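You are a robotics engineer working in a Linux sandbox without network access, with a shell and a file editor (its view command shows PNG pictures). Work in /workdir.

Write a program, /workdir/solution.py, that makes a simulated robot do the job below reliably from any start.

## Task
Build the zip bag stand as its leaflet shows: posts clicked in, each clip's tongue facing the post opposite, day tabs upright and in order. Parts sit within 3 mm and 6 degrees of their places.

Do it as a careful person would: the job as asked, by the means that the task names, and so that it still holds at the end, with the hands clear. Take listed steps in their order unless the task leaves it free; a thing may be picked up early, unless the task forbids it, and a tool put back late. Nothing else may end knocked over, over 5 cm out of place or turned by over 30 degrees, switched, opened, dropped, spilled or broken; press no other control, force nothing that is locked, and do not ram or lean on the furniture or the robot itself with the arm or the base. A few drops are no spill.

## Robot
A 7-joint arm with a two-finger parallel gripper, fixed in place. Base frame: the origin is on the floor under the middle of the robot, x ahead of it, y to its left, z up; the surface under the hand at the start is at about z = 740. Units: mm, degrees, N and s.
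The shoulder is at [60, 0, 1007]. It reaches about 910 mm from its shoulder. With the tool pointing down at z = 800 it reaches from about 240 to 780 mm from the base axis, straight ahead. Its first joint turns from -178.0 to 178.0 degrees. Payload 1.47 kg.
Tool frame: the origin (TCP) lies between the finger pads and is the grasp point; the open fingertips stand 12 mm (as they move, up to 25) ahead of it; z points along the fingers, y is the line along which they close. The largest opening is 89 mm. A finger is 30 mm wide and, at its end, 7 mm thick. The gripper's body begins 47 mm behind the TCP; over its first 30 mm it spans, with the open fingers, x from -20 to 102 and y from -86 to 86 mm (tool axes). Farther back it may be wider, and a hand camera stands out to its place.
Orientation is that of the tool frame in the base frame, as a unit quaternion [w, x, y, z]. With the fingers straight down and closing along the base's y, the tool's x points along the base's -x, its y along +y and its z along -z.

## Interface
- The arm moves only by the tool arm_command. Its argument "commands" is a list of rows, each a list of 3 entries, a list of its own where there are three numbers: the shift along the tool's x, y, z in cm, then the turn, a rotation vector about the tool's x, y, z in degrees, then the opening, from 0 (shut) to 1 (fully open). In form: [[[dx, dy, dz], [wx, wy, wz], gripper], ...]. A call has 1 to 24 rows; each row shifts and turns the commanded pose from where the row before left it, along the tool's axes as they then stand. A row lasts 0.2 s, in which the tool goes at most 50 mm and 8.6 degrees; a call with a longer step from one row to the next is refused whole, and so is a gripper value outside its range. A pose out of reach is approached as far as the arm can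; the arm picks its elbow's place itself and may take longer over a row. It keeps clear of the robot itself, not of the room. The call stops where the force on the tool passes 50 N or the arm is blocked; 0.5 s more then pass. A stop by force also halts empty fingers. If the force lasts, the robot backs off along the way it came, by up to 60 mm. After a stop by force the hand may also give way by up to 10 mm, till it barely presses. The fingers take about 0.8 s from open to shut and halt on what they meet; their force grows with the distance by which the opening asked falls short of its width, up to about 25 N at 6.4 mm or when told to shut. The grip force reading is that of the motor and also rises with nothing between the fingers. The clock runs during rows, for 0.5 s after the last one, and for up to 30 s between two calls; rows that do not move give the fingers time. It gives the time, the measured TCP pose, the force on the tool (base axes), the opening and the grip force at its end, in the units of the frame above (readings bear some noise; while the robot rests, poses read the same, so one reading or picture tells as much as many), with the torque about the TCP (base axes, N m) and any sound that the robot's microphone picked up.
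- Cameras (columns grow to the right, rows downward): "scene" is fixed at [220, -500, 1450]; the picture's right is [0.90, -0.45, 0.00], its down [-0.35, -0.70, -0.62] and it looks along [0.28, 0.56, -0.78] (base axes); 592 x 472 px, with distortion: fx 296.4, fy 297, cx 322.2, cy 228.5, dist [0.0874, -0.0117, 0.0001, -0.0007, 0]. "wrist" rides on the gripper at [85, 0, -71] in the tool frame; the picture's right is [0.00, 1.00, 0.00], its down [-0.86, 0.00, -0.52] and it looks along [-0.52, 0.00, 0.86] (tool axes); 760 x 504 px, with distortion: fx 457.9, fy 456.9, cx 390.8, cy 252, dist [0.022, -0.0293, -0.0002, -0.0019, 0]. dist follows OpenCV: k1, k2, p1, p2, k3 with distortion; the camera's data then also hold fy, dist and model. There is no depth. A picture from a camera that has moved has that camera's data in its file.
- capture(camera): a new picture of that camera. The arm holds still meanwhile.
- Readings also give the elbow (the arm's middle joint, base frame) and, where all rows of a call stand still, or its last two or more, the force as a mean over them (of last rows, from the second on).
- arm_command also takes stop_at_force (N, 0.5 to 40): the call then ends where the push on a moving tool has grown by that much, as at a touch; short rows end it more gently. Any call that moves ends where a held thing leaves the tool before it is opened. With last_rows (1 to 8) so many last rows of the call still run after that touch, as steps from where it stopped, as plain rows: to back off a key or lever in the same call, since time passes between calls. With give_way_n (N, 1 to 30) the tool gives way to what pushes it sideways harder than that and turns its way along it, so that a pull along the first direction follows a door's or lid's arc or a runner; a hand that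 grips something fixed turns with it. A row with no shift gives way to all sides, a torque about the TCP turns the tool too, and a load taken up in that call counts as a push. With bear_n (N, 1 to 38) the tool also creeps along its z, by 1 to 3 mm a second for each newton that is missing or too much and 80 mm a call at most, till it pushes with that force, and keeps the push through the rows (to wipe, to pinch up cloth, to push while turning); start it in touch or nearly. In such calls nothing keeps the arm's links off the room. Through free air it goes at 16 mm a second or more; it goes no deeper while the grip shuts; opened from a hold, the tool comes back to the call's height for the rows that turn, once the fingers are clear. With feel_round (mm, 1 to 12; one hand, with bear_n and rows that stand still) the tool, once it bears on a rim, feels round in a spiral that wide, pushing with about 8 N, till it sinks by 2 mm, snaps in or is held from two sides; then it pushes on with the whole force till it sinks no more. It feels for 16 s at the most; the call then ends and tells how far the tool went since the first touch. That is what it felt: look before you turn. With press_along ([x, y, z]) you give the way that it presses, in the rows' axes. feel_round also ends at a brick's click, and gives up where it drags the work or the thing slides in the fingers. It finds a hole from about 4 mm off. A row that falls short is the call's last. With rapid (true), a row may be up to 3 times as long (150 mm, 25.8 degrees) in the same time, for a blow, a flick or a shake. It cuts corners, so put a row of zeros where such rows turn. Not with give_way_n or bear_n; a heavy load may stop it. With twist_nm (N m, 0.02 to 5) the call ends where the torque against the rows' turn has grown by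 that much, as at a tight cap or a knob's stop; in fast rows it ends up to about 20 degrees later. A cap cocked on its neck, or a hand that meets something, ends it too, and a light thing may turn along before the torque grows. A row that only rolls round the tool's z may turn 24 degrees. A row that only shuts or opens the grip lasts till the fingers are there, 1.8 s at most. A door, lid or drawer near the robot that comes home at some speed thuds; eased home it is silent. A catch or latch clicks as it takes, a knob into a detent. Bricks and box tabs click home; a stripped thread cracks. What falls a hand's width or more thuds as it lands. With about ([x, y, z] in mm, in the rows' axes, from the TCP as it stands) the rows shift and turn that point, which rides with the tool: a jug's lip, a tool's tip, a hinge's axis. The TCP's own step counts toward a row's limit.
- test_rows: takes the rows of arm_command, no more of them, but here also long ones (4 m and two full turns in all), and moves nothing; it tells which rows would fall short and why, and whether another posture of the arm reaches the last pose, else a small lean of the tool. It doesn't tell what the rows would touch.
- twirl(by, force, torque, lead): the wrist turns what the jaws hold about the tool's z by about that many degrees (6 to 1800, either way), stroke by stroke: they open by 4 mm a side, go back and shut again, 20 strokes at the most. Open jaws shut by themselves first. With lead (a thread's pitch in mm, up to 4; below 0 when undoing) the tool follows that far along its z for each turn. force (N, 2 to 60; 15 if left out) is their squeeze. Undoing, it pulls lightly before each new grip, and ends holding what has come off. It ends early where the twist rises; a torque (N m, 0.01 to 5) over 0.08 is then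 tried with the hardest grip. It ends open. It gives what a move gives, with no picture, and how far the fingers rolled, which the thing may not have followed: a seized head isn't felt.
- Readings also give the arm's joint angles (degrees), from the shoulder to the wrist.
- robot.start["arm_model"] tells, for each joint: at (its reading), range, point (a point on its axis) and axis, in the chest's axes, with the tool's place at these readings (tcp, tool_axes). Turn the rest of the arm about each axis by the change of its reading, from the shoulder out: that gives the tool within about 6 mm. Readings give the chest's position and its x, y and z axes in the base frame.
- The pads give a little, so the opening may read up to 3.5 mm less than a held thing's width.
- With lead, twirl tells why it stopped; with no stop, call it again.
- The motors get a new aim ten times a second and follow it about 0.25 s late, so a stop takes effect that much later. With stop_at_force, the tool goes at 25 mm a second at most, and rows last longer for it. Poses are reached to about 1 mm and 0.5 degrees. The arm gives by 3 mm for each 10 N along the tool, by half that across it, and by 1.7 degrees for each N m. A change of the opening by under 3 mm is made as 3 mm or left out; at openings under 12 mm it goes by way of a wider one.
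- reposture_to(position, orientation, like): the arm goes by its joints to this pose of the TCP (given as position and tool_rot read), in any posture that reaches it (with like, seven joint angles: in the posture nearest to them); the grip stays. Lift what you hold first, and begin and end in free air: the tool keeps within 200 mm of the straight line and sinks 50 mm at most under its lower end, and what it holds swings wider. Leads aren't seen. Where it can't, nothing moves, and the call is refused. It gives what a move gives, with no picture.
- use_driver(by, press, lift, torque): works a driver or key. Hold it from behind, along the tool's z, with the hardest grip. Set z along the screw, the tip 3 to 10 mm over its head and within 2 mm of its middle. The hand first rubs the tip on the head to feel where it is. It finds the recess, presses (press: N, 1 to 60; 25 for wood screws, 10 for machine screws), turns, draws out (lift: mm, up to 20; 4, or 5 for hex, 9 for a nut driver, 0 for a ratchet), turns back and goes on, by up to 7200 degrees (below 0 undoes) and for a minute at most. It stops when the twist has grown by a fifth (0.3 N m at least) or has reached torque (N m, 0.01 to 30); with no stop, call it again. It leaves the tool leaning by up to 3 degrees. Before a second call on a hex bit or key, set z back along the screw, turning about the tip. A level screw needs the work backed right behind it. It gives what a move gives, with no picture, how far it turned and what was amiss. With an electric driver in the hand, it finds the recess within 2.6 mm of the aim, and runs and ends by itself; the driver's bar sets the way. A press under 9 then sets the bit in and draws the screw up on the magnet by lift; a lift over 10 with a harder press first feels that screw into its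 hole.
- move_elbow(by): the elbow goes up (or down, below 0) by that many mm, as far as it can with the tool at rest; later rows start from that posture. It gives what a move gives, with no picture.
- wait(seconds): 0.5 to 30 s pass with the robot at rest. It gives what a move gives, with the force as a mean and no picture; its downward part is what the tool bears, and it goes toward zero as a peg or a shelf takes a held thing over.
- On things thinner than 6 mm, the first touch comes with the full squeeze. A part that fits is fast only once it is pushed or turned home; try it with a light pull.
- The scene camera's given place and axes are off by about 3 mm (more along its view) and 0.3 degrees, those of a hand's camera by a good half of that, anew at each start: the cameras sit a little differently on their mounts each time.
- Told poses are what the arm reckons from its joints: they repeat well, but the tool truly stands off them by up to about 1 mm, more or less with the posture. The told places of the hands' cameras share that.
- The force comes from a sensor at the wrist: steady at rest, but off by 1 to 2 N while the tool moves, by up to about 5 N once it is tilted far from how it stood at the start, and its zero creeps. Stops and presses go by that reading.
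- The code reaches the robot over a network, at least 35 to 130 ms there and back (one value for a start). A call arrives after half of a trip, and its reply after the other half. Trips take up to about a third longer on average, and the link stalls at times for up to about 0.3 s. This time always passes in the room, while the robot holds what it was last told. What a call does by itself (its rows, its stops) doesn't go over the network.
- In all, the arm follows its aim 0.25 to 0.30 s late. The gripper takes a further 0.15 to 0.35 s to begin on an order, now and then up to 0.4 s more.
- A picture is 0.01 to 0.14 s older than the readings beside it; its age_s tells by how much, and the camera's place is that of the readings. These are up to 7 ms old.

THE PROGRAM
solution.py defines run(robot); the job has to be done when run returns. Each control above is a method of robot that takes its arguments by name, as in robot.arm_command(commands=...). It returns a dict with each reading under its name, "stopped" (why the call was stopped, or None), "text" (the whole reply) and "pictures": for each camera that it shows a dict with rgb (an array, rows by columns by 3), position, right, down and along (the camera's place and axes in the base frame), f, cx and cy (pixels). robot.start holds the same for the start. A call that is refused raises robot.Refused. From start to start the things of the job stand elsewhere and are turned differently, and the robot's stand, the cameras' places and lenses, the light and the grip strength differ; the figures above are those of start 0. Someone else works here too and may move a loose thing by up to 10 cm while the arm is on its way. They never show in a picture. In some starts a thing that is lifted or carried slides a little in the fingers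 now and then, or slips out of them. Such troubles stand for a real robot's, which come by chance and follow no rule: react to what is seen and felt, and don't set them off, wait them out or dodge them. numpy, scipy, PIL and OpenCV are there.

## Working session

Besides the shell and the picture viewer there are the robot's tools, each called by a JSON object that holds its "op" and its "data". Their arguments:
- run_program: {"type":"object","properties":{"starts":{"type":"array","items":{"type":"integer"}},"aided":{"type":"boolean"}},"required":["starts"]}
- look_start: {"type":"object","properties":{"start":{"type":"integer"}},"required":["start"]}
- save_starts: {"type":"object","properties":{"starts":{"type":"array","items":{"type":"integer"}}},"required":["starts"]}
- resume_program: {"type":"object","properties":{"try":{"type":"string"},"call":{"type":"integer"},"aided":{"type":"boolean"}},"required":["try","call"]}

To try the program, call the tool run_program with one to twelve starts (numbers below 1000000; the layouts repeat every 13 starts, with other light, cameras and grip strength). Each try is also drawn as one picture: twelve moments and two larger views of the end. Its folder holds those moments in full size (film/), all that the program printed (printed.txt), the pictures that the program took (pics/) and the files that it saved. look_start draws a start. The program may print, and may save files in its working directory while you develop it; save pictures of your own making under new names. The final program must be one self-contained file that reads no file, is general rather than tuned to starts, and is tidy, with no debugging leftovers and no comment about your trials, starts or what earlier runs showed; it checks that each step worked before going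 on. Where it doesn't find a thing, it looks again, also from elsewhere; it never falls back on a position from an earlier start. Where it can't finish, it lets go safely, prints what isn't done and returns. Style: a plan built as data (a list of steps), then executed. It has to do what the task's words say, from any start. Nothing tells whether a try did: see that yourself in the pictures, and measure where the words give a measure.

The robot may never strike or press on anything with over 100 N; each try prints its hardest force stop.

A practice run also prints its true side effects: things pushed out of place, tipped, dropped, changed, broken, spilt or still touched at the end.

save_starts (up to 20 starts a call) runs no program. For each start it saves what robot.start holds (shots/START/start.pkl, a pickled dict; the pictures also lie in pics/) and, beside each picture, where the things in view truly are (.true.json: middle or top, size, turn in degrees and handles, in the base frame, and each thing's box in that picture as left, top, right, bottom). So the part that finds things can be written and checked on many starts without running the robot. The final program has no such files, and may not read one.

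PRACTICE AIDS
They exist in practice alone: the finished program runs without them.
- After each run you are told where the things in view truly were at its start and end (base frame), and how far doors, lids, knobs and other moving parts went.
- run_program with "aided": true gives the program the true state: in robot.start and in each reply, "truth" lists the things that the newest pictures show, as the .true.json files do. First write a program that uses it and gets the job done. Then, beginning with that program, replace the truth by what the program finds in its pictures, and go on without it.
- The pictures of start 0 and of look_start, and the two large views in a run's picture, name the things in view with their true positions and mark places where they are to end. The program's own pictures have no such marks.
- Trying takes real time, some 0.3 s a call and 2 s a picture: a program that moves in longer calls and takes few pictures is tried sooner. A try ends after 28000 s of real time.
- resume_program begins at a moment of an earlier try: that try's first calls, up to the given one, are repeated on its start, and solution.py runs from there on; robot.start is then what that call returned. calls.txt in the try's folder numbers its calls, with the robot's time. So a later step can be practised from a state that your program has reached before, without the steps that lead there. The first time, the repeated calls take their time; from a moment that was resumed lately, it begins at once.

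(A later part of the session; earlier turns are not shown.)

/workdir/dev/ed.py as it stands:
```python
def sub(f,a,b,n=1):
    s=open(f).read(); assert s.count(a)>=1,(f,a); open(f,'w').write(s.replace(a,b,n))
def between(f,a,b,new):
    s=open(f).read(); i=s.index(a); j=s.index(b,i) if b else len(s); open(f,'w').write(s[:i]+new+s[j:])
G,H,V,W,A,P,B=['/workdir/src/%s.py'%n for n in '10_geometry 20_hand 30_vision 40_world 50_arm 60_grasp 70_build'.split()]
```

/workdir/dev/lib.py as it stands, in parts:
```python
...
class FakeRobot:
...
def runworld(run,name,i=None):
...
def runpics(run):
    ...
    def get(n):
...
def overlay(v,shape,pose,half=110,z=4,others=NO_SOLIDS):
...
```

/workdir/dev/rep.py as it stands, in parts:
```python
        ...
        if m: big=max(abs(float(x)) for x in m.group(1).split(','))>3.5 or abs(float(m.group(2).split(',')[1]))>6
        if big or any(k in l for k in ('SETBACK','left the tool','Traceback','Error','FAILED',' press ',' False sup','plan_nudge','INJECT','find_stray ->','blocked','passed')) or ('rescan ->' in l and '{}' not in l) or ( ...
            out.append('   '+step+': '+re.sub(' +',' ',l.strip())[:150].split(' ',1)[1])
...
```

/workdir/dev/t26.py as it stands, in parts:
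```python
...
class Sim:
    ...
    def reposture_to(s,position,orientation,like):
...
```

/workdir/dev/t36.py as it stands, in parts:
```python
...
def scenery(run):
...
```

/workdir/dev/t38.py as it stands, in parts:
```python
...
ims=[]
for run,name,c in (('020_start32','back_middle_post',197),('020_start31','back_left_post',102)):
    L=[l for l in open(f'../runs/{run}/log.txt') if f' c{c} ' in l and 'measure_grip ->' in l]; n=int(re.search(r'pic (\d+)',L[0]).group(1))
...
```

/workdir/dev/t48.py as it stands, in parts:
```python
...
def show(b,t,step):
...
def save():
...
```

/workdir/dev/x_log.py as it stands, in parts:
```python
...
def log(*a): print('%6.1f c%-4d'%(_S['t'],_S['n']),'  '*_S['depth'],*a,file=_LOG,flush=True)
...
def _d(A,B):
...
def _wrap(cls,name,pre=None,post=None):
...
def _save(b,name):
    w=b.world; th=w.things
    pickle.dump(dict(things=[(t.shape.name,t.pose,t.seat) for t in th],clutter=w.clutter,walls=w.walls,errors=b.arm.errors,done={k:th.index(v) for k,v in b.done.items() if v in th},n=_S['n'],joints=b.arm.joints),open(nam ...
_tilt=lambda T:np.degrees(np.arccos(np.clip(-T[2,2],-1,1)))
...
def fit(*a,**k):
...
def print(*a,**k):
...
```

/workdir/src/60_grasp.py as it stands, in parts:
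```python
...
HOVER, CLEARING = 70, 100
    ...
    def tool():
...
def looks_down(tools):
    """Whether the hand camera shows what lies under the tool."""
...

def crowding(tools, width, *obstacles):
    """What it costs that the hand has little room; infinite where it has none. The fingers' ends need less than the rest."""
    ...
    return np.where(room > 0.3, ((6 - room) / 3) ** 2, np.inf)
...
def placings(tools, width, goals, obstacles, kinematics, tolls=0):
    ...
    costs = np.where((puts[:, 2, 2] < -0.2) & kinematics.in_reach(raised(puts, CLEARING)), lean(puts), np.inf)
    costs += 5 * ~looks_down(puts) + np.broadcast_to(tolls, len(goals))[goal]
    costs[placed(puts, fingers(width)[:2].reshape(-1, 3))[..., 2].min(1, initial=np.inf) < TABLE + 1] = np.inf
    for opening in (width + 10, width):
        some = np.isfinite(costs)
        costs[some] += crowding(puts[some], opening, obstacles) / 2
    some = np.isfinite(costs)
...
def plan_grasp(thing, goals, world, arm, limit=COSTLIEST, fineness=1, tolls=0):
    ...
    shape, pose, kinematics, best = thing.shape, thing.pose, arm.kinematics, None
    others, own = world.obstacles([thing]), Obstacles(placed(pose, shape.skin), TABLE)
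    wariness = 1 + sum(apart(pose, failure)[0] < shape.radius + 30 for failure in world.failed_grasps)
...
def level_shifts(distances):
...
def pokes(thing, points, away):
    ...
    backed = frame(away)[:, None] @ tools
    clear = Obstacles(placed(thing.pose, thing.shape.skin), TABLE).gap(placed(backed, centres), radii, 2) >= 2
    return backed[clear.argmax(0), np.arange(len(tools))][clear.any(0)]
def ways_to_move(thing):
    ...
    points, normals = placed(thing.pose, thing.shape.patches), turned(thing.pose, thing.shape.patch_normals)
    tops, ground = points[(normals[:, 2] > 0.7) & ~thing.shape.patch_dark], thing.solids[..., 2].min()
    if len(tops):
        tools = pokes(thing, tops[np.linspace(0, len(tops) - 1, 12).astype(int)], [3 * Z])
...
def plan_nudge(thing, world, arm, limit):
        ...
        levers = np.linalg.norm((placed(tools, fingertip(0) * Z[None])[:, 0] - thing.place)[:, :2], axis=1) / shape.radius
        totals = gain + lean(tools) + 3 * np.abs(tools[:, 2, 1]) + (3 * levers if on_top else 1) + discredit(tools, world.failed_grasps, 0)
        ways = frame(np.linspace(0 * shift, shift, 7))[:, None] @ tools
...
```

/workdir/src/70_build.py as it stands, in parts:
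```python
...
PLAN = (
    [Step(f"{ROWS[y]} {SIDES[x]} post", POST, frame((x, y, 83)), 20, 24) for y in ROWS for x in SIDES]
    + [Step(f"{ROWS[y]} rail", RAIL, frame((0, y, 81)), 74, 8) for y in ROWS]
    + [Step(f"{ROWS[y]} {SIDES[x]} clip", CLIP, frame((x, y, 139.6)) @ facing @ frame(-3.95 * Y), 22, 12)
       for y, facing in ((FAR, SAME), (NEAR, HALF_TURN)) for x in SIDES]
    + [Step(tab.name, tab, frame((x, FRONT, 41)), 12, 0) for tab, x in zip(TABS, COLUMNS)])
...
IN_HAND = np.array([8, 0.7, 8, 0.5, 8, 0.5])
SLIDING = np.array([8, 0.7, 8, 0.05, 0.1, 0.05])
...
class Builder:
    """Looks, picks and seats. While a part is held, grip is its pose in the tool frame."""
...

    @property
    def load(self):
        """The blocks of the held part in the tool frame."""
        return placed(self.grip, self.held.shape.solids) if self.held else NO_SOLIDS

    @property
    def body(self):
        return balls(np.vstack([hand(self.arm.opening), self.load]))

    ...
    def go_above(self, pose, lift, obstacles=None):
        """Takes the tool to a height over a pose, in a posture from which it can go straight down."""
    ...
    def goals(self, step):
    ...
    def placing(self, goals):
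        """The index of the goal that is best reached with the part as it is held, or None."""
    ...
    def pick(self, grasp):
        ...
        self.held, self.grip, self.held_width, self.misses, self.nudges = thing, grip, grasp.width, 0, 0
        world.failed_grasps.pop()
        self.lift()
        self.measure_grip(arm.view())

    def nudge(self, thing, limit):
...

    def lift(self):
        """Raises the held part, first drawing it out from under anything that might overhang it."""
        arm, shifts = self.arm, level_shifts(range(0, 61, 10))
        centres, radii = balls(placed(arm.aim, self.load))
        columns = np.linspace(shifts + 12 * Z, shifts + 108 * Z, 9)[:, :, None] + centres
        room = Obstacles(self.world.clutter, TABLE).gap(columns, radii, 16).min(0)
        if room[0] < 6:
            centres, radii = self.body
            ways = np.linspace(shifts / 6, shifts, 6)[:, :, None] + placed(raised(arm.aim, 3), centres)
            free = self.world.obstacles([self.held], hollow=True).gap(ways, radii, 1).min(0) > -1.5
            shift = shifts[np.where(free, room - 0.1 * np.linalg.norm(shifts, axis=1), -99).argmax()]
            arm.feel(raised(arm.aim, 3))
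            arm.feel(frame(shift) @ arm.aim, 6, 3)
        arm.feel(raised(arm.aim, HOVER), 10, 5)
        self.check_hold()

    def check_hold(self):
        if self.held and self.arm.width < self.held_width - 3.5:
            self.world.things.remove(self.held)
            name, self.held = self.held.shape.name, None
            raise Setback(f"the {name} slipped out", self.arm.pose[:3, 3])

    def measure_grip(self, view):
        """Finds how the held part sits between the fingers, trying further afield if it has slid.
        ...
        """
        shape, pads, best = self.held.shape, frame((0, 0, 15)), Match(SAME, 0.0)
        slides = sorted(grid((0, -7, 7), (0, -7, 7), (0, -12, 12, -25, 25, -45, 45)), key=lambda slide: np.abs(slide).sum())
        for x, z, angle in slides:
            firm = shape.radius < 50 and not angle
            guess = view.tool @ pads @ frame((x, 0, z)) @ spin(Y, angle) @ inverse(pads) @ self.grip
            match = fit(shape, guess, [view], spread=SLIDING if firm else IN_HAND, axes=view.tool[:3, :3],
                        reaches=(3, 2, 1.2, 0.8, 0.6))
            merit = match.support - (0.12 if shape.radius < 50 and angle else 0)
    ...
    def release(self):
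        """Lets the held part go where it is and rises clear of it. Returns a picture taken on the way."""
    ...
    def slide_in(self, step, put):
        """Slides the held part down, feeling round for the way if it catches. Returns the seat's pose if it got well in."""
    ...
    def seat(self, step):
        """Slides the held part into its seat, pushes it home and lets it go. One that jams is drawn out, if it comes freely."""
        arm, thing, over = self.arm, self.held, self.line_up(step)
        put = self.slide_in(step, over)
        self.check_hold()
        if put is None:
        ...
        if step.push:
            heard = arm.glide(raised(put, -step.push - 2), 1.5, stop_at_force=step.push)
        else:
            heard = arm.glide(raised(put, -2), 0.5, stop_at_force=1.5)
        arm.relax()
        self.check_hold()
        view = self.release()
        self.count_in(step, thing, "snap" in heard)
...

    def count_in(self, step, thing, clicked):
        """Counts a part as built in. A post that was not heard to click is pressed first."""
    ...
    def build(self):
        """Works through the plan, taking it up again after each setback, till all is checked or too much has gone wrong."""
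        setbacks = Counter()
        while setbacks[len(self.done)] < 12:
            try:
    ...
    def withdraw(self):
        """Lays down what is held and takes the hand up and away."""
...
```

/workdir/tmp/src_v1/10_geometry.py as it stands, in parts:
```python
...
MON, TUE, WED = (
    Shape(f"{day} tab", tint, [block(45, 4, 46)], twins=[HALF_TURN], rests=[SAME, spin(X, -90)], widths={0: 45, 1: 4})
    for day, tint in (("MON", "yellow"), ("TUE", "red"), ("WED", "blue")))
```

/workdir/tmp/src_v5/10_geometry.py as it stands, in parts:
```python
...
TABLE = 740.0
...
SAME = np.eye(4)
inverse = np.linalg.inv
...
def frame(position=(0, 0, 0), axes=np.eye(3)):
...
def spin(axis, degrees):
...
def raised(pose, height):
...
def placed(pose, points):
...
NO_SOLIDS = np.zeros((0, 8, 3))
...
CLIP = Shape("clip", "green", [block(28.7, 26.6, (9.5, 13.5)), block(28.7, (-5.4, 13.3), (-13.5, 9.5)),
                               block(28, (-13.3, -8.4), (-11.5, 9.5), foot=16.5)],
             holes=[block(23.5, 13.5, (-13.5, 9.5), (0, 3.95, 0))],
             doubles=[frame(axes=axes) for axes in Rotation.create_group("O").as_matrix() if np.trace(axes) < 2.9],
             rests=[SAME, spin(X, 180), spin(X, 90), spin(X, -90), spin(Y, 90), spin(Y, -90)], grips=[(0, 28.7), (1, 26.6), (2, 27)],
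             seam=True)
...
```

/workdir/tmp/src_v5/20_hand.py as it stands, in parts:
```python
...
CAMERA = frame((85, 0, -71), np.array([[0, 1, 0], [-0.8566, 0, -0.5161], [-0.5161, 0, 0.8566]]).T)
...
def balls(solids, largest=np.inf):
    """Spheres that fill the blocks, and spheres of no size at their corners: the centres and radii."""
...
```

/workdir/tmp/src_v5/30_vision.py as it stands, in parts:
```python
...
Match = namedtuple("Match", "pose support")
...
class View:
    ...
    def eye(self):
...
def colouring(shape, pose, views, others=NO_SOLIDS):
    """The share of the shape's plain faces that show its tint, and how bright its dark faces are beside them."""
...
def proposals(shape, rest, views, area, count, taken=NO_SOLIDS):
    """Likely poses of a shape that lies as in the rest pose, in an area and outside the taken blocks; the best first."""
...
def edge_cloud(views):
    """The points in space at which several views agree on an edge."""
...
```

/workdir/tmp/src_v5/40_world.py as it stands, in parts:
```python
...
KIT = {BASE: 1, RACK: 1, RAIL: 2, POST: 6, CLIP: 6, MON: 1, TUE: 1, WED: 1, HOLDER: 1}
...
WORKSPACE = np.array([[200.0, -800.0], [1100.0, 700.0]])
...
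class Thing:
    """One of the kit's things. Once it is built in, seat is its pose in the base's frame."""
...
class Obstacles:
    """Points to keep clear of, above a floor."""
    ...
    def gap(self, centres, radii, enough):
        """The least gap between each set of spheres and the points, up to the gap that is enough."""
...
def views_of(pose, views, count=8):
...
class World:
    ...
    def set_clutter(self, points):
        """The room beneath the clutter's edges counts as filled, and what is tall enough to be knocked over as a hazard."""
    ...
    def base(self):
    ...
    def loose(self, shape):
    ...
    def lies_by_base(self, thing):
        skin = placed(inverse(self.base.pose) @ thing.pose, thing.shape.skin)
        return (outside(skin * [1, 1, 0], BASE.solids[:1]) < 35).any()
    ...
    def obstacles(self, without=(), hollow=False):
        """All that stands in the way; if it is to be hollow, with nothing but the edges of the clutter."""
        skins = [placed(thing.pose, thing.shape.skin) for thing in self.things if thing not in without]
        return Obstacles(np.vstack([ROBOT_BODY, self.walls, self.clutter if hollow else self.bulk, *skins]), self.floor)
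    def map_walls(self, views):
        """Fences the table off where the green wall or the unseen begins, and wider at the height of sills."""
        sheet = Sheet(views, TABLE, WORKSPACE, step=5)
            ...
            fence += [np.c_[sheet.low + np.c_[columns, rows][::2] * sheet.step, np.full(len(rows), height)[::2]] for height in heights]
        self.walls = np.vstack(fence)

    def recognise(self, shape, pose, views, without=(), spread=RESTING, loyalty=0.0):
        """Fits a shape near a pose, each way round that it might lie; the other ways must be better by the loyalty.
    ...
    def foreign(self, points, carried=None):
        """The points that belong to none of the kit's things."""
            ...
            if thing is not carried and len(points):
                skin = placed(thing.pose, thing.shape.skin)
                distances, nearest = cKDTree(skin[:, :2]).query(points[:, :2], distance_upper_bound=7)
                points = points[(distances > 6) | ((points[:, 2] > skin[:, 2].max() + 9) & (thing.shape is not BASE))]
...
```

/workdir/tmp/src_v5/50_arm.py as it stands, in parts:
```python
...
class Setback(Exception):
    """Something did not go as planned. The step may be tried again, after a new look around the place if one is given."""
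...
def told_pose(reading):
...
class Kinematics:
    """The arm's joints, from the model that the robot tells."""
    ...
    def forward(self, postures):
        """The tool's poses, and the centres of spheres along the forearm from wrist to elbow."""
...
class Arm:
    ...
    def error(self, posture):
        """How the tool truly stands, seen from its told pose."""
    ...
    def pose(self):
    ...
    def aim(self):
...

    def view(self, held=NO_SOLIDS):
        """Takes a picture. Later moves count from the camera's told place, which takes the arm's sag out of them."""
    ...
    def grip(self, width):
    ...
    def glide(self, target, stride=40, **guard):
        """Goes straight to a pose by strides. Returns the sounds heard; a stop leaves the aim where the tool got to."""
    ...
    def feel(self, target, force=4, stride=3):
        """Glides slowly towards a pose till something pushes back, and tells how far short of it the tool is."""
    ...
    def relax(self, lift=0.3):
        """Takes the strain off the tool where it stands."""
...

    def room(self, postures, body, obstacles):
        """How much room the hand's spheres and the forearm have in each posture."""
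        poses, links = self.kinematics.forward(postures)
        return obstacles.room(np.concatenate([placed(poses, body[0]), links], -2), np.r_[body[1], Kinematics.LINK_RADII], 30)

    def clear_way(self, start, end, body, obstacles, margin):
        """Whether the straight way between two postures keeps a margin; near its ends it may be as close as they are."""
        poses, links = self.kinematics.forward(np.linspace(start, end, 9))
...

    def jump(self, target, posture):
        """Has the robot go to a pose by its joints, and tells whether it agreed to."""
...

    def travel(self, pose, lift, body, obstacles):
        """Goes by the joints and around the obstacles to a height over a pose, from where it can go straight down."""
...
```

```bash
cd /workdir/dev; python3 - <<'E'
from ed import *
# fence and routes
sub(W,'''        self.walls = np.vstack(fence)
''','''        fence = np.vstack(fence)
        ends = fence[fence[:, 0] < WORKSPACE[0, 0] + 12]
        self.walls = np.vstack([fence] + [ends - back * X for back in range(20, 500, 20)])
''')
sub(W,'''"""Fences the table off where the green wall or the unseen begins, and wider at the height of sills."""''','''"""Fences the table off where the green wall or the unseen begins, wider at the height of sills, and on past the robot."""''')
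between(A,'''    def room(self, postures, body, obstacles):''','''    def clear_way''','''    def room(self, postures, body, obstacles):
        """How much room the hand's spheres and the forearm have in each posture. The tool has to stay over what is mapped."""
        poses, links = self.kinematics.forward(postures)
        room = obstacles.room(np.concatenate([placed(poses, body[0]), links], -2), np.r_[body[1], Kinematics.LINK_RADII], 30)
        return np.minimum(room, poses[..., 0, 3] - WORKSPACE[0, 0])

''')
between(A,'''    def jump(self, target, posture):''','''    def travel''','''    def reposture(self, target, posture):
        """Has the robot go to a pose by its joints, and tells whether it agreed to."""
        target = target @ inverse(self.error(posture))
        quaternion = np.roll(Rotation.from_matrix(target[:3, :3]).as_quat(), 1)
        try:
            self.reading = self.robot.reposture_to(position=target[:3, 3].tolist(), orientation=quaternion.tolist(),
                                                   like=posture.tolist())
        except self.robot.Refused:
            return False
        self.told_aim = told_pose(self.reading) if self.reading["stopped"] else target
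        return True

    def jump(self, target, posture):
        """The same, but after a stop the arm goes back the way it came."""
        before = self.aim, self.joints
        agreed = self.reposture(target, posture)
        if agreed and self.reading["stopped"]:
            setback = Setback(self.reading["stopped"], self.pose[:3, 3])
            self.kinematics.missed.append(posture)
            self.reposture(*before)
            raise setback
        return agreed

''')
sub(A,'''    def view(self, held=NO_SOLIDS):''','''    @property
    def force(self):
        return np.array(self.reading["wrist_force"], float)

    def view(self, held=NO_SOLIDS):''')
# sight line
sub(P,'''def crowding(tools''','''def in_sight(tools, places, obstacles):
    """Whether the hand camera shows a part over its place, with nothing close in front of the lens."""
    eyes = (tools @ CAMERA)[:, :3, 3]
    sight = np.linspace(eyes, (eyes + places) / 2, 5, axis=1) + 30 * Z
    return looks_down(tools) & (obstacles.gap(sight, np.full(5, 15), 1) > 0)


def crowding(tools''')
sub(P,'''    costs += 5 * ~looks_down(puts) + np.broadcast_to(tolls, len(goals))[goal]
''','''    costs += np.broadcast_to(tolls, len(goals))[goal]
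''')
sub(P,'''    some = np.isfinite(costs)
    return hold[some], goals[goal[some]], costs[some]''','''    some = np.isfinite(costs)
    return hold[some], goals[goal[some]], costs[some] + 5 * ~in_sight(puts[some], goals[goal[some], :3, 3], obstacles)''')
# top drags
sub(P,'''    tops, ground = points[(normals[:, 2] > 0.7) & ~thing.shape.patch_dark], thing.solids[..., 2].min()
''','''    inner = cKDTree(thing.shape.edges).query(thing.shape.patches)[0] > 4.5
    tops, ground = points[inner & (normals[:, 2] > 0.7) & ~thing.shape.patch_dark], thing.solids[..., 2].min()
''')
sub(P,'''(3 * levers if on_top else 1)''','''(3 + 3 * levers if on_top else 1)''')
# lifting
between(B,'''    def lift(self):''','''    def check_hold''','''    def lift(self):
        """Raises the held part, first drawing it out from under anything that might overhang it. One that catches is put back."""
        arm, world, shifts = self.arm, self.world, level_shifts(range(0, 61, 10))
        centres, radii = balls(placed(arm.aim, self.load))
        columns = np.linspace(shifts + 12 * Z, shifts + 108 * Z, 9)[:, :, None] + centres
        overhead = Obstacles(np.vstack([world.clutter] + [part.skin for part in world.built]), TABLE)
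        room = overhead.gap(columns, radii, 16).min(0)
        if room[0] < 6:
            centres, radii = self.body
            ways = np.linspace(shifts / 6, shifts, 6)[:, :, None] + placed(raised(arm.aim, 3), centres)
            free = world.obstacles([self.held], hollow=True).gap(ways, radii, 1).min(0) > -1.5
            shift = shifts[np.where(free, room - 0.1 * np.linalg.norm(shifts, axis=1), -99).argmax()]
            arm.feel(raised(arm.aim, 3))
            arm.feel(frame(shift) @ arm.aim, 6, 3)
        start, thing = arm.aim, self.held
        short = arm.feel(raised(start, HOVER), 7, 5)
        self.check_hold()
        if short > 10:
            arm.feel(start)
            self.release()
            raise Setback(f"the {thing.shape.name} caught on something", thing.place)

''')
sub(B,'''        world.failed_grasps.pop()
        self.lift()
''','''        self.lift()
        world.failed_grasps.pop()
''')
sub(W,'''    @property
    def solids(self):
        return placed(self.pose, self.shape.solids)
''','''    @property
    def solids(self):
        return placed(self.pose, self.shape.solids)

    @property
    def skin(self):
        return placed(self.pose, self.shape.skin)
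''')
sub(W,'''        skins = [placed(thing.pose, thing.shape.skin) for thing in self.things if thing not in without]''','''        skins = [thing.skin for thing in self.things if thing not in without]''')
sub(W,'''                skin = placed(thing.pose, thing.shape.skin)
''','''                skin = thing.skin
''')
sub(W,'''placed(inverse(self.base.pose) @ thing.pose, thing.shape.skin)''','''placed(inverse(self.base.pose), thing.skin)''')
sub(P,'''Obstacles(placed(pose, shape.skin), TABLE)''','''Obstacles(thing.skin, TABLE)''')
sub(P,'''Obstacles(placed(thing.pose, thing.shape.skin), TABLE)''','''Obstacles(thing.skin, TABLE)''')
# occluders in measure_grip
sub(B,'''        shape, pads, best = self.held.shape, frame((0, 0, 15)), Match(SAME, 0.0)
''','''        shape, pads, best = self.held.shape, frame((0, 0, 15)), Match(SAME, 0.0)
        others = np.vstack([NO_SOLIDS] + [part.solids for part in self.world.built])
''')
sub(B,'''fit(shape, guess, [view], spread=SLIDING if firm else IN_HAND, axes=view.tool[:3, :3],
                        reaches=(3, 2, 1.2, 0.8, 0.6))''','''fit(shape, guess, [view], others, SLIDING if firm else IN_HAND, view.tool[:3, :3], (3, 2, 1.2, 0.8, 0.6))''')
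# tabs
sub(B,'''        put = self.slide_in(step, over)
        self.check_hold()''','''        calm, put = arm.force, self.slide_in(step, over)
        self.check_hold()''')
sub(B,'''            heard = arm.glide(raised(put, -step.push - 2), 1.5, stop_at_force=step.push)
        else:
            heard = arm.glide(raised(put, -2), 0.5, stop_at_force=1.5)
        arm.relax()
''','''            heard = arm.glide(raised(put, -step.push - 2), 1.5, stop_at_force=step.push)
            arm.relax()
        else:
            heard = arm.glide(raised(put, -2), 0.5, stop_at_force=1.5)
            self.ease(calm)
''')
sub(B,'''    def count_in(self''','''    def ease(self, calm):
        """Moves the held tab off the wall of its slot, which would tip it as it is let go; calm is the force in free air."""
        arm, normal = self.arm, (self.arm.aim @ self.grip)[:3, 1]
        arm.glide(raised(arm.aim, 0.4))
        for overshoot in (0.6, 0.4, 0.3):
            push = (arm.force - calm) @ normal
            if abs(push) > 0.5:
                arm.glide(frame((0.35 * push + overshoot * np.sign(push)) * normal) @ arm.aim)

    def count_in(self''')
E
cat >> x_log.py <<'E'
_wrap(Builder,'ease',lambda b,c:(b.arm.aim.copy(),b.arm.force-c),lambda b,r,st,c:'F%s -> F%s '%(st[1],b.arm.force-c)+_d(st[0],b.arm.aim))
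E
cat > t51.py <<'E'
from t48 import *
b=runworld('022_start83','front_right_clip'); w=b.world
t=w.loose(CLIP)[0]; show(b,t,PLAN[13])
for p,y in (((771,-460),-96),((785,-463),-88),((785,-463),-75)):
    t.pose=frame((*p,753.5))@spin(Z,y); show(b,t,PLAN[13])
save()
E
python3 t51.py
```

```text
clip [ 785. -464.  754.] None (True, array([-13.,  22.,   0.]), array([ 0.3, -0.7, -0.7])) 43+4s
   then (np.float64(11.5), False, 20)
clip [ 771. -460.  754.] (np.float64(12.6), False, 16) (True, array([-104.,  -60.,    0.]), array([ 0.7, -0. , -0.7])) 34+4s
   then (np.float64(8.2), True, 17)
clip [ 785. -463.  754.] None (True, array([-13.,  22.,   0.]), array([ 0.3, -0.7, -0.7])) 44+4s
   then (np.float64(11.0), False, 26)
clip [ 785. -463.  754.] None None 43+8s
```

```bash
cd /workdir; ls dev runs shots | tr '\n' ' '; grep -l "resum" dev/*.py; grep -n "======== MON\|======== TUE" runs/022_start8[247]/log.txt; head -3 runs/022_start84/calls.txt; tail -2 runs/022_start84/calls.txt; df -h /workdir | tail -1
```

```text
dev: base.py build.py drops.py e1.py e2.py e3.py e4.py e5.py ed.py kin.py lib.py measure.py measure2.py measure3.py measure4.py mounts.json ortho.py pics.py rep.py show.sh t1.py t10.py t11.py t12.py t13.py t14.py t2.py t20.py t21.py t22.py t23.py t24.py t25.py t26.py t27.py t28.py t29.py t3.py t30.py t31.py t32.py t33.py t34.py t35.py t36.py t37.py t38.py t39.py t4.py t40.py t41.py t42.py t43.py t44.py t45.py t46.py t47.py t48.py t49.py t5.py t50.py t51.py t6.py t7.py t8.py t9.py tabs.py util.py vis.py x_drop.py x_inject.py x_log.py x_mast.py x_off.py x_probe.py x_refuse.py x_rep.py x_rep2.py x_survey.py  runs: 002_start0 003_start0 004_start0 005_start1 005_start10 005_start11 005_start12 005_start2 005_start3 005_start4 005_start5 005_start6 005_start7 005_start8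 005_start9 006_start0 007_start0 008_start0 009_start0 009_start4 011_start0 012_start0 016_start2 017_start0 017_start11 017_start16 017_start23 017_start25 017_start5 017_start6 018_start0 019_start0 020_start15 020_start16 020_start23 020_start25 020_start26 020_start31 020_start32 021_start16 021_start17 021_start20 021_start26 021_start32 021_start34 021_start67 022_start78 022_start79 022_start82 022_start83 022_start84 022_start87 022_start89  shots: 0 1 10 11 12 2 3 4 5 6 7 8 9 runs/022_start82/log.txt:443:1022.5 c505   do ======== MON tab cpu 188 rss 342
runs/022_start82/log.txt:469:1086.9 c530   do ======== TUE tab cpu 189 rss 342
runs/022_start82/log.txt:547:1217.8 c602   do ======== MON tab cpu 197 rss 342
runs/022_start82/log.txt:574:1267.4 c626   do ======== TUE tab cpu 198 rss 342
runs/022_start84/log.txt:484:1233.3 c591   do ======== MON tab cpu 261 rss 517
runs/022_start84/log.txt:510:1280.8 c617   do ======== TUE tab cpu 262 rss 517
runs/022_start87/log.txt:446:1083.0 c557   do ======== MON tab cpu 217 rss 333
runs/022_start87/log.txt:472:1147.2 c582   do ======== TUE tab cpu 219 rss 333
1 1.0 s arm_command
2 2.8 s arm_command
3 7.4 s reposture_to
686 1407.5 s capture
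687 1415.2 s reposture_to
/dev/vda        252G  5.3G   76G   7% /
```

```bash
cd /workdir/dev; grep -n " 1233.3 s" ../runs/022_start84/calls.txt; cat > prep_resume.py <<'E'
from lib import *
run=sys.argv[1]; get=runpics(run); d=pickle.load(open(f'/workdir/runs/{run}/w_back_left_post.pkl','rb'))
b=runworld(run,'back_left_post'); V=[]
for n in range(1,60):
    try: v=get(n)
    except KeyError: continue
    if abs(v.eye[2]-1170)<15 and v.pose[2,2]<-0.93: V.append(v)
    elif len(V)>20: break
c=edge_cloud(V); s=b.world.foreign(c[c[:,2]>TABLE]); print(len(V),len(s)); np.save(f'/workdir/runs/{run}/scenery.npy',s)
E
python3 prep_resume.py 022_start84
sed -i 's/clutter=w.clutter,walls=w.walls,errors=b.arm.errors,done/clutter=w.clutter,scenery=w.scenery,walls=w.walls,errors=b.arm.errors,done/' x_log.py
cat > x_resume.py <<'E'

RUN,NAME,KINDS,SEED='022_start84','MON_tab',('lift','slot','way'),1
def _resumed(robot):
    global PLAN
    d=pickle.load(open(f'/workdir/runs/{RUN}/w_{NAME}.pkl','rb')); now=robot.start
    robot.start=pickle.load(open('/workdir/shots/%s/start.pkl'%RUN.split('start')[1],'rb'))
    b=Builder(robot); w=b.world; arm=b.arm; S={s.name:s for s in KIT}
    for n,p,s in d['things']:
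        t=Thing(S[n],p); t.seat=s; w.things.append(t)
    w.set_clutter(d['clutter']); w.walls,w.floor=d['walls'],TABLE; arm.errors=d['errors']; b.done={k:w.things[v] for k,v in d['done'].items()}
    w.scenery=d['scenery'] if 'scenery' in d else np.load(f'/workdir/runs/{RUN}/scenery.npy')
    arm.reading=robot.wait(seconds=0.5); arm.told_aim=told_pose(arm.reading); arm.opening=arm.width
    rng=np.random.default_rng(SEED); steps=PLAN[-3:]; todo=[]; seat=Builder.seat; stuck=set()
    def seat2(b,step):
        if todo:
            kind=todo.pop(); put=b.goals(step)[b.placing(b.goals(step)) or 0]@inverse(b.grip)
            if kind=='lift': T=raised(arm.aim,-rng.uniform(0,45)); arm.feel(T)
            else:
                T=raised(put,rng.uniform(30,100))
                if kind=='way': T[:3,3]=(rng.uniform(440,700),rng.uniform(-200,150),rng.uniform(940,990))
                try: b.go_above(T,0)
                except NoWay: pass
            log('INJECT drop',kind,step.shape.name,arm.pose[:3,3].round()); arm.grip(b.held_width+12); arm.grip(0); b.check_hold()
        return seat(b,step)
    Builder.seat=seat2
    for kind in KINDS:
        for step in steps:
            if step.what in stuck: continue
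            if step.what in b.done: b.done.pop(step.what).seat=None
            sits=Builder.sits; Builder.sits=lambda b,s,p:not todo and sits(b,s,p)
            PLAN=[step]; todo[:]=[kind]; ok=b.build(); Builder.sits=sits; log('TRIAL',kind,step.what,ok)
            if not ok: stuck.add(step.what); _save(b,f'w_stuck_{step.what[:3]}.pkl')
    b.withdraw()
_run=_resumed
E
cd ..; sed -i 's/while setbacks\[len(self.done)\] < 12:/while setbacks[len(self.done)] < 12:/' src/70_build.py; python3 dev/build.py dev/x_log.py dev/x_resume.py; sed -i "s/'INJECT',/'INJECT','TRIAL',/" dev/rep.py
```

```text
591:591 1233.3 s arm_command
36 23784
2140 lines
```

{"op": "save_starts", "data": {"starts": [84]}}

```text
shots/84: start.pkl, pics/000_scene.true.json, pics/000_wrist.true.json
```

{"op": "resume_program", "data": {"try": "022_start84", "call": 591, "aided": true}}

```text
start 84: the program ran to its end; ended at 5352 s after 2681 calls; force stops 0; side effects: none; picture: runs/024_start84/film.png
truly, at the start (base frame, mm): grey rail middle [715.0, -157.0, 747.0], turned -89.0 degrees; grey rail middle [774.0, -199.0, 747.0], turned -86.0 degrees; green bag clip middle [372.0, -373.0, 753.0], turned 8.0 degrees; green bag clip middle [600.0, -454.0, 753.0], turned 8.0 degrees; green bag clip middle [458.0, -231.0, 753.0], turned -55.0 degrees; green bag clip middle [391.0, -439.0, 753.0], turned 64.0 degrees; green bag clip middle [561.0, -380.0, 753.0], turned 81.0 degrees; green bag clip middle [459.0, -295.0, 753.0], turned -50.0 degrees; yellow day tab middle [735.0, 95.0, 769.0], turned -90.0 degrees; red day tab middle [773.0, 95.0, 769.0], turned -90.0 degrees; blue day tab middle [697.0, 95.0, 769.0], turned -90.0 degrees; white post middle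 [899.0, 120.0, 749.0], turned 162.0 degrees; white post middle [729.0, 187.0, 749.0], turned -129.0 degrees; white post middle [497.0, 146.0, 749.0], turned -3.0 degrees; white post middle [539.0, 212.0, 749.0], turned -115.0 degrees; white post middle [392.0, 86.0, 749.0], turned -173.0 degrees
truly, at the end (base frame, mm): grey rail middle [653.0, -149.0, 821.0], turned -90.0 degrees; grey rail middle [558.0, -151.0, 821.0], turned -90.0 degrees; green bag clip middle [650.0, -265.0, 880.0], turned -90.0 degrees; green bag clip middle [561.0, -265.0, 880.0], turned 90.0 degrees; green bag clip middle [649.0, -35.0, 880.0], turned -89.0 degrees; green bag clip middle [561.0, -150.0, 880.0], turned 90.0 degrees; green bag clip middle [561.0, -36.0, 880.0], turned 90.0 degrees; green bag clip middle [649.0, -150.0, 880.0], turned -90.0 degrees; yellow day tab middle [379.0, 4.0, 742.0], turned 101.0 degrees; red day tab middle [619.0, -84.0, 760.0], turned -90.0 degrees; blue day tab middle [631.0, -157.0, 779.0], turned 118.0 degrees; white post middle [557.0, -265.0, 823.0], turned 90.0 degrees; white post middle [557.0, -150.0, 823.0], turned 90.0 degrees; white post middle [653.0, -265.0, 823.0], turned 90.0 degrees; white post middle [557.0, -35.0, 823.0], turned 90.0 degrees; white post middle [653.0, -150.0, 823.0], turned 90.0 degrees
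```

```bash
cd /workdir; grep -E "INJECT|TRIAL|SETBACK|choose ->|find_stray ->|plan_nudge|ease ->|END|grip -> 0.0: [1-9]|sighted.*False" runs/024_start84/log.txt | sed 's/  */ /g' | cut -d' ' -f2- | cut -c1-175 | uniq | awk '{k=$0; sub(/^[^ ]+ /,"",k); if(k!=last) print; last=k}' | head -170
```

```text
c1 choose -> direct at [734. 95. 770.] cost 2.7 tilt 29/30 open 59/45
c9 grip -> 0.0: 44.9 F[-0.1 1.7 0.8]
c12 INJECT drop lift MON tab [733. 96. 847.]
c14 !! do SETBACK the MON tab slipped out
c47 find_stray -> pic 17 at [735. 96. 770.] 12 views doubted MON tab | MON tab [734.5 96.9 769.1] t0 y90 truth [735.0, 96.0, 769.0] t0 y-90.0 lacking []
c47 choose -> direct at [735. 97. 769.] cost 2.7 tilt 30/30 open 59/45
c54 grip -> 0.0: 44.9 F[0. 1.4 1. ]
c68 ease -> F[ 2.3 0.1 -0.6] -> F[ 0.3 0.1 -0.1] d[2.53, 0.0, 0.38] r[-0.0, 0.0, 0.0]
c87 TRIAL lift MON tab True
c87 choose -> direct at [773. 96. 770.] cost 2.8 tilt 30/30 open 59/45
c95 grip -> 0.0: 44.9 F[-0.3 1.1 1. ]
c98 INJECT drop lift TUE tab [769. 97. 825.]
c100 !! do SETBACK the TUE tab slipped out
c126 find_stray -> pic 41 at [773. 97. 769.] 12 views doubted TUE tab | TUE tab [773.2 97.9 768.8] t0 y90 truth [773.0, 97.0, 769.0] t0 y-90.0 lacking []
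c126 choose -> direct at [773. 98. 769.] cost 3.1 tilt 30/30 open 59/45
c133 grip -> 0.0: 44.9 F[-0.2 1. 0.7]
c144 ease -> F[ 0.2 -0.2 0.8] -> F[ 0.2 -0.3 0.6] d[0.0, 0.0, 0.4] r[0.0, -0.0, -0.0]
c163 TRIAL lift TUE tab True
c163 choose -> direct at [697. 96. 769.] cost 2.4 tilt 29/30 open 59/45
c171 grip -> 0.0: 44.9 F[-0.2 1.3 0.9]
c174 INJECT drop lift WED tab [683. 97. 849.]
c176 !! do SETBACK the WED tab slipped out
c215 find_stray -> pic 71 at [672. 83. 748.] 12 views doubted WED tab | WED tab [670. 83.3 751.1] t96 y-2 truth [670.0, 83.0, 751.0] t96 y-1.0 lacking []
c215 choose -> RELAY at [670. 83. 751.] cost 9.9 tilt 18/0 open 60/46
c224 grip -> 0.0: 46.0 F[-0.3 1.4 0.7]
c235 choose -> direct at [380. -0. 742.] cost 3.1 tilt 60/30 open 59/45
c245 grip -> 0.0: 44.9 F[-0.9 1. 1.1]
c259 ease -> F[-0.1 -0.6 1.6] -> F[-0.1 -0.5 0.6] d[-0.0, 0.0, 0.4] r[0.0, 0.0, 0.0]
c278 TRIAL lift WED tab True
c278 choose -> direct at [525. -35. 781.] cost 2.8 tilt 30/30 open 59/45
c286 grip -> 0.0: 44.9 F[-0.5 0.8 1. ]
c291 INJECT drop slot MON tab [519. -36. 906.]
c293 !! do SETBACK the MON tab slipped out
c319 find_stray -> pic 96 at [ 668. -241. 769.] 7 views doubted MON tab | lacking ['MON tab']
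c336 find_stray -> pic 104 at [521. -24. 799.] 12 views suspect | lacking ['MON tab']
c336 !! choose SETBACK no MON tab can be taken
c444 find_stray -> pic 155 at [522. -36. 800.] 12 views suspect | MON tab [525.9 -34.7 782. ] t168 y91 truth [523.0, -36.0, 781.0] t5 y-89.0 lacking []
c444 plan_nudge None
c444 !! choose SETBACK no MON tab can be taken
c554 find_stray -> pic 205 at [523. -36. 782.] 12 views doubted MON tab | MON tab [523.1 -35. 781.2] t5 y91 truth [523.0, -36.0, 781.0] t5 y-89.0 lacking []
c567 TRIAL slot MON tab True
c567 choose -> direct at [ 525. -150. 781.] cost 2.5 tilt 30/30 open 59/45
c576 grip -> 0.0: 44.9 F[-0.6 0.6 1.2]
c581 INJECT drop slot TUE tab [ 508. -150. 850.]
c583 !! do SETBACK the TUE tab slipped out
c624 find_stray -> pic 230 at [ 519. -148. 800.] 12 views suspect | lacking ['TUE tab']
c624 !! choose SETBACK no TUE tab can be taken
c739 find_stray -> pic 282 at [ 520. -147. 802.] 12 views suspect | TUE tab [ 522.8 -149.5 781.1] t8 y-90 truth [523.0, -150.0, 781.0] t8 y-90.0 lacking []
c739 choose -> direct at [ 523. -149. 781.] cost 2.2 tilt 23/15 open 59/45
c747 grip -> 0.0: 45.1 F[-1. 0.1 3.3]
c758 ease -> F[-0.1 -0.1 0.5] -> F[-0.2 0.2 0.5] d[0.0, 0.0, 0.4] r[-0.0, -0.0, 0.0]
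c777 TRIAL slot TUE tab True
c777 choose -> direct at [ 525. -265. 781.] cost 2.1 tilt 30/30 open 59/45
c786 grip -> 0.0: 44.9 F[-0.3 0.5 1. ]
c791 INJECT drop slot WED tab [ 508. -266. 857.]
c793 !! do SETBACK the WED tab slipped out
c832 find_stray -> pic 311 at [ 520. -257. 803.] 12 views suspect | WED tab [ 526.5 -264.2 781.6] t15 y91 truth [523.0, -265.0, 781.0] t7 y90.0 lacking []
c832 choose -> direct at [ 527. -264. 782.] cost 1.5 tilt 30/15 open 59/45
c840 grip -> 0.0: 45.1 F[ 0.3 -2.2 3.2]
c852 !! seat SETBACK the part did not find its seat
c921 find_stray -> pic 333 at [398. -0. 762.] 12 views doubted WED tab | WED tab [384.5 -0.5 742.2] t90 y91 truth [385.0, -1.0, 742.0] t90 y-89.0 lacking []
c941 choose -> direct at [384. -1. 742.] cost 7.7 tilt 15/75 open 59/45
c950 grip -> 0.0: 44.9 F[-0.3 0. 1.3]
c967 ease -> F[0.7 0. 0. ] -> F[0.3 0. 0.1] d[0.0, -0.0, 0.4] r[-0.0, -0.0, 0.0]
c991 sighted -> WED tab False sup 0.79 d[2.06, -0.83, -0.36] r[0.0, 6.4, 0.1]
c991 !! inspect SETBACK not in its seat: WED tab
c993 choose -> direct at [ 527. -266. 781.] cost 2.0 tilt 24/30 open 59/45
c1001 grip -> 0.0: 44.9 F[-0.1 -0.1 1.4]
c1014 ease -> F[-0.3 0.1 0.1] -> F[-0.3 0.4 0.2] d[0.0, 0.0, 0.4] r[-0.0, -0.0, 0.0]
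c1033 TRIAL slot WED tab True
c1033 choose -> direct at [525. -35. 781.] cost 2.8 tilt 30/30 open 59/45
c1037 !! pick SETBACK the MON tab lies otherwise than it seemed
c1039 choose -> direct at [523. -35. 781.] cost 4.6 tilt 38/30 open 59/45
c1048 grip -> 0.0: 44.9 F[-0.5 -0.1 1.3]
c1060 INJECT drop way MON tab [546. -8. 942.]
c1062 grip -> 0.0: 47.5 F[-0.5 0. 1.3]
c1075 !! seat SETBACK the part did not find its seat
c1077 !! line_up SETBACK the grip does not suit the seat
c1088 !! lay_down SETBACK the MON tab is not seen where it was laid
c1136 find_stray -> pic 385 at [371. -0. 782.] 12 views doubted MON tab | lacking ['MON tab']
c1136 !! choose SETBACK no MON tab can be taken
c1257 find_stray -> pic 437 at [394. 9. 746.] 12 views suspect | lacking ['MON tab']
c1266 find_stray -> pic 440 at [ 672. -293. 754.] 12 views suspect | lacking ['MON tab']
c1266 find_stray -> pic 440 at [ 885. -310. 854.] 9 views suspect | lacking ['MON tab']
c1266 find_stray -> pic 440 at [ 919. -205. 913.] 4 views suspect | lacking ['MON tab']
c1266 !! choose SETBACK no MON tab can be taken
c1362 find_stray -> pic 484 at [ 853. -356. 759.] 12 views doubted MON tab | lacking ['MON tab']
c1385 find_stray -> pic 493 at [398. 12. 745.] 12 views suspect | lacking ['MON tab']
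c1396 find_stray -> pic 497 at [ 670. -288. 756.] 12 views suspect | lacking ['MON tab']
c1409 find_stray -> pic 503 at [580. 20. 754.] 12 views suspect | lacking ['MON tab']
c1409 find_stray -> pic 503 at [915. 361. 887.] 3 views suspect | lacking ['MON tab']
c1409 !! choose SETBACK no MON tab can be taken
c1409 TRIAL way MON tab False
c1409 choose -> direct at [ 525. -150. 781.] cost 2.2 tilt 30/30 open 59/45
c1418 grip -> 0.0: 44.9 F[-0.7 -0.5 1. ]
c1422 INJECT drop way TUE tab [580. -85. 980.]
c1424 !! do SETBACK the TUE tab slipped out
c1454 find_stray -> pic 518 at [619. -83. 760.] 12 views doubted TUE tab | TUE tab [619. -83.6 759.6] t89 y-90 truth [619.0, -84.0, 760.0] t90 y-90.0 lacking ['MON tab']
c1571 find_stray -> pic 570 at [380. 7. 745.] 12 views suspect | lacking ['MON tab']
c1580 find_stray -> pic 573 at [ 665. -285. 760.] 12 views suspect | lacking ['MON tab']
c1580 find_stray -> pic 573 at [ 859. -342. 811.] 10 views suspect | lacking ['MON tab']
c1588 find_stray -> pic 577 at [ 590. -165. 767.] 12 views suspect | lacking ['MON tab']
c1588 plan_nudge None
c1588 !! choose SETBACK no TUE tab can be taken
c1709 find_stray -> pic 629 at [382. 7. 745.] 12 views suspect | lacking ['MON tab']
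c1719 find_stray -> pic 632 at [ 674. -288. 755.] 12 views suspect | lacking ['MON tab']
c1727 find_stray -> pic 636 at [ 598. -178. 766.] 12 views suspect | lacking ['MON tab']
c1727 find_stray -> pic 636 at [ 859. -327. 810.] 10 views suspect | lacking ['MON tab']
c1727 plan_nudge None
c1727 !! choose SETBACK no TUE tab can be taken
c1850 find_stray -> pic 689 at [396. 6. 746.] 12 views suspect | lacking ['MON tab']
c1859 find_stray -> pic 692 at [ 666. -292. 758.] 12 views suspect | lacking ['MON tab']
c1859 find_stray -> pic 692 at [ 926. -170. 924.] 4 views suspect | lacking ['MON tab']
c1872 find_stray -> pic 698 at [557. 7. 766.] 12 views suspect | lacking ['MON tab']
c1872 plan_nudge None
c1872 !! choose SETBACK no TUE tab can be taken
c1990 find_stray -> pic 751 at [402. 9. 745.] 12 views suspect | lacking ['MON tab']
c2007 find_stray -> pic 758 at [ 543. -320. 765.] 12 views suspect | lacking ['MON tab']
c2025 find_stray -> pic 766 at [670. 227. 750.] 12 views suspect | lacking ['MON tab']
c2025 find_stray -> pic 766 at [ 885. -310. 855.] 9 views suspect | lacking ['MON tab']
c2025 plan_nudge None
c2025 !! choose SETBACK no TUE tab can be taken
c2025 TRIAL way TUE tab False
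c2025 choose -> direct at [ 525. -265. 781.] cost 1.5 tilt 30/30 open 59/45
c2034 grip -> 0.0: 44.9 F[-0.2 0. 0. ]
c2039 INJECT drop way WED tab [ 558. -153. 960.]
c2041 !! do SETBACK the WED tab slipped out
c2069 find_stray -> pic 781 at [ 641. -152. 758.] 12 views doubted WED tab | WED tab [ 631. -156.7 778.9] t152 y118 truth [631.0, -157.0, 779.0] t152 y118.0 lacking ['MON tab'
c2083 find_stray -> pic 787 at [658. -84. 784.] 12 views suspect | lacking ['MON tab']
c2108 find_stray -> pic 796 at [402. -6. 747.] 12 views suspect | lacking ['MON tab']
c2129 find_stray -> pic 803 at [551. -95. 790.] 12 views suspect | lacking ['MON tab']
c2135 find_stray -> pic 806 at [ 656. -231. 774.] 12 views suspect | lacking ['MON tab']
c2256 find_stray -> pic 859 at [401. 8. 746.] 12 views suspect | lacking ['MON tab']
c2265 find_stray -> pic 862 at [ 663. -290. 757.] 12 views suspect | lacking ['MON tab']
c2265 find_stray -> pic 862 at [ 920. -206. 913.] 4 views suspect | lacking ['MON tab']
c2265 find_stray -> pic 862 at [911. 361. 891.] 3 views suspect | lacking ['MON tab']
c2265 plan_nudge None
c2265 !! choose SETBACK no WED tab can be taken
c2384 find_stray -> pic 914 at [400. 11. 746.] 12 views suspect | lacking ['MON tab']
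c2400 find_stray -> pic 921 at [ 517. -303. 768.] 12 views suspect | lacking ['MON tab']
c2400 find_stray -> pic 921 at [ 859. -332. 810.] 10 views suspect | lacking ['MON tab']
c2418 find_stray -> pic 929 at [671. 227. 750.] 12 views suspect | lacking ['MON tab']
c2418 plan_nudge None
c2418 !! choose SETBACK no WED tab can be taken
c2541 find_stray -> pic 982 at [401. 6. 746.] 12 views suspect | lacking ['MON tab']
c2541 find_stray -> pic 982 at [ 921. -201. 915.] 4 views suspect | lacking ['MON tab']
c2550 find_stray -> pic 985 at [ 673. -290. 752.] 12 views suspect | lacking ['MON tab']
c2550 find_stray -> pic 985 at [ 924. -341. 920.] 3 views suspect | lacking ['MON tab']
c2550 plan_nudge None
c2550 !! choose SETBACK no WED tab can be taken
c2671 find_stray -> pic 1037 at [386. 7. 745.] 12 views suspect | lacking ['MON tab']
c2679 find_stray -> pic 1040 at [ 673. -294. 752.] 12 views suspect | lacking ['MON tab']
c2679 find_stray -> pic 1040 at [ 921. -343. 915.] 3 views suspect | lacking ['MON tab']
c2679 find_stray -> pic 1040 at [ 884. -309. 855.] 9 views suspect | lacking ['MON tab']
c2679 plan_nudge None
c2679 !! choose SETBACK no WED tab can be taken
c2679 TRIAL way WED tab False
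c2681 END cpu 1040 rss 787
```

```bash
cd /workdir/dev; cat > t52.py <<'E'
from lib import *
run='024_start84'; get=runpics(run); b=runworld(run,'s437'); w=b.world
w.scenery=pickle.load(open(f'/workdir/runs/{run}/w_s437.pkl','rb'))['scenery']
V=[]
for n in range(426,438):
    try: V.append(get(n))
    except Exception as e: print(n,e)
T=frame((379,4,742))@spin(Z,101)@spin(X,-90)
print([x for v in V for x in (v.truth or []) if 'yellow' in x['name']][:1])
for turn in (0,90):
  for flip in (-90,90):
    T=frame((379,4,742))@spin(Z,101+turn)@spin(X,flip)
    m=fit(MON,T,views_of(T,V),w.solids(T)); print(turn,flip,m.support,m.pose[:3,3],colouring(MON,m.pose,views_of(T,V),w.solids(T)),w.recognise(MON,T,V).support)
print([p[:3,3] for p in proposals(MON,raised(MON.rests[1],TABLE),V,np.array([[280.,-100],[480,100]]),6)])
cv2.imwrite('../tmp/a.png',np.vstack([np.hstack([overlay(v,MON,T,90,2) for v in V[k:k+4]]) for k in (2,6)]))
E
python3 t52.py
```

```text
[{'name': 'yellow day tab', 'centre': [379.0, 4.0, 742.0], 'size': [45.0, 4.0, 46.0], 'yaw': 101.0, 'tilt': 90, 'foot_top_z': [740.0, 744.0]}]
0 -90 0.7423284497501905 [378.98   4.01 741.64] (np.float64(0.09649122807017543), np.float64(0.7338127367424242)) 0.0
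0 90 0.7423284497501905 [378.98   4.01 741.64] (np.float64(0.2454212454212454), np.float64(0.997720425765003)) 0.0
90 -90 0.7516382065722526 [378.96   3.84 741.97] (np.float64(0.18168498168498168), np.float64(0.9026988636363636)) 0.0
90 90 0.7421676625080595 [378.97   3.84 741.98] (np.float64(0.19194139194139195), np.float64(0.8844105113636364)) 0.0
[array([378.8 ,   4.55, 742.  ]), array([376.52,  16.9 , 742.  ]), array([380.99,  -7.33, 742.  ]), array([364.77,   1.19, 742.  ]), array([384.18, -18.98, 742.  ]), array([373.68,  29.14, 742.  ])]
```

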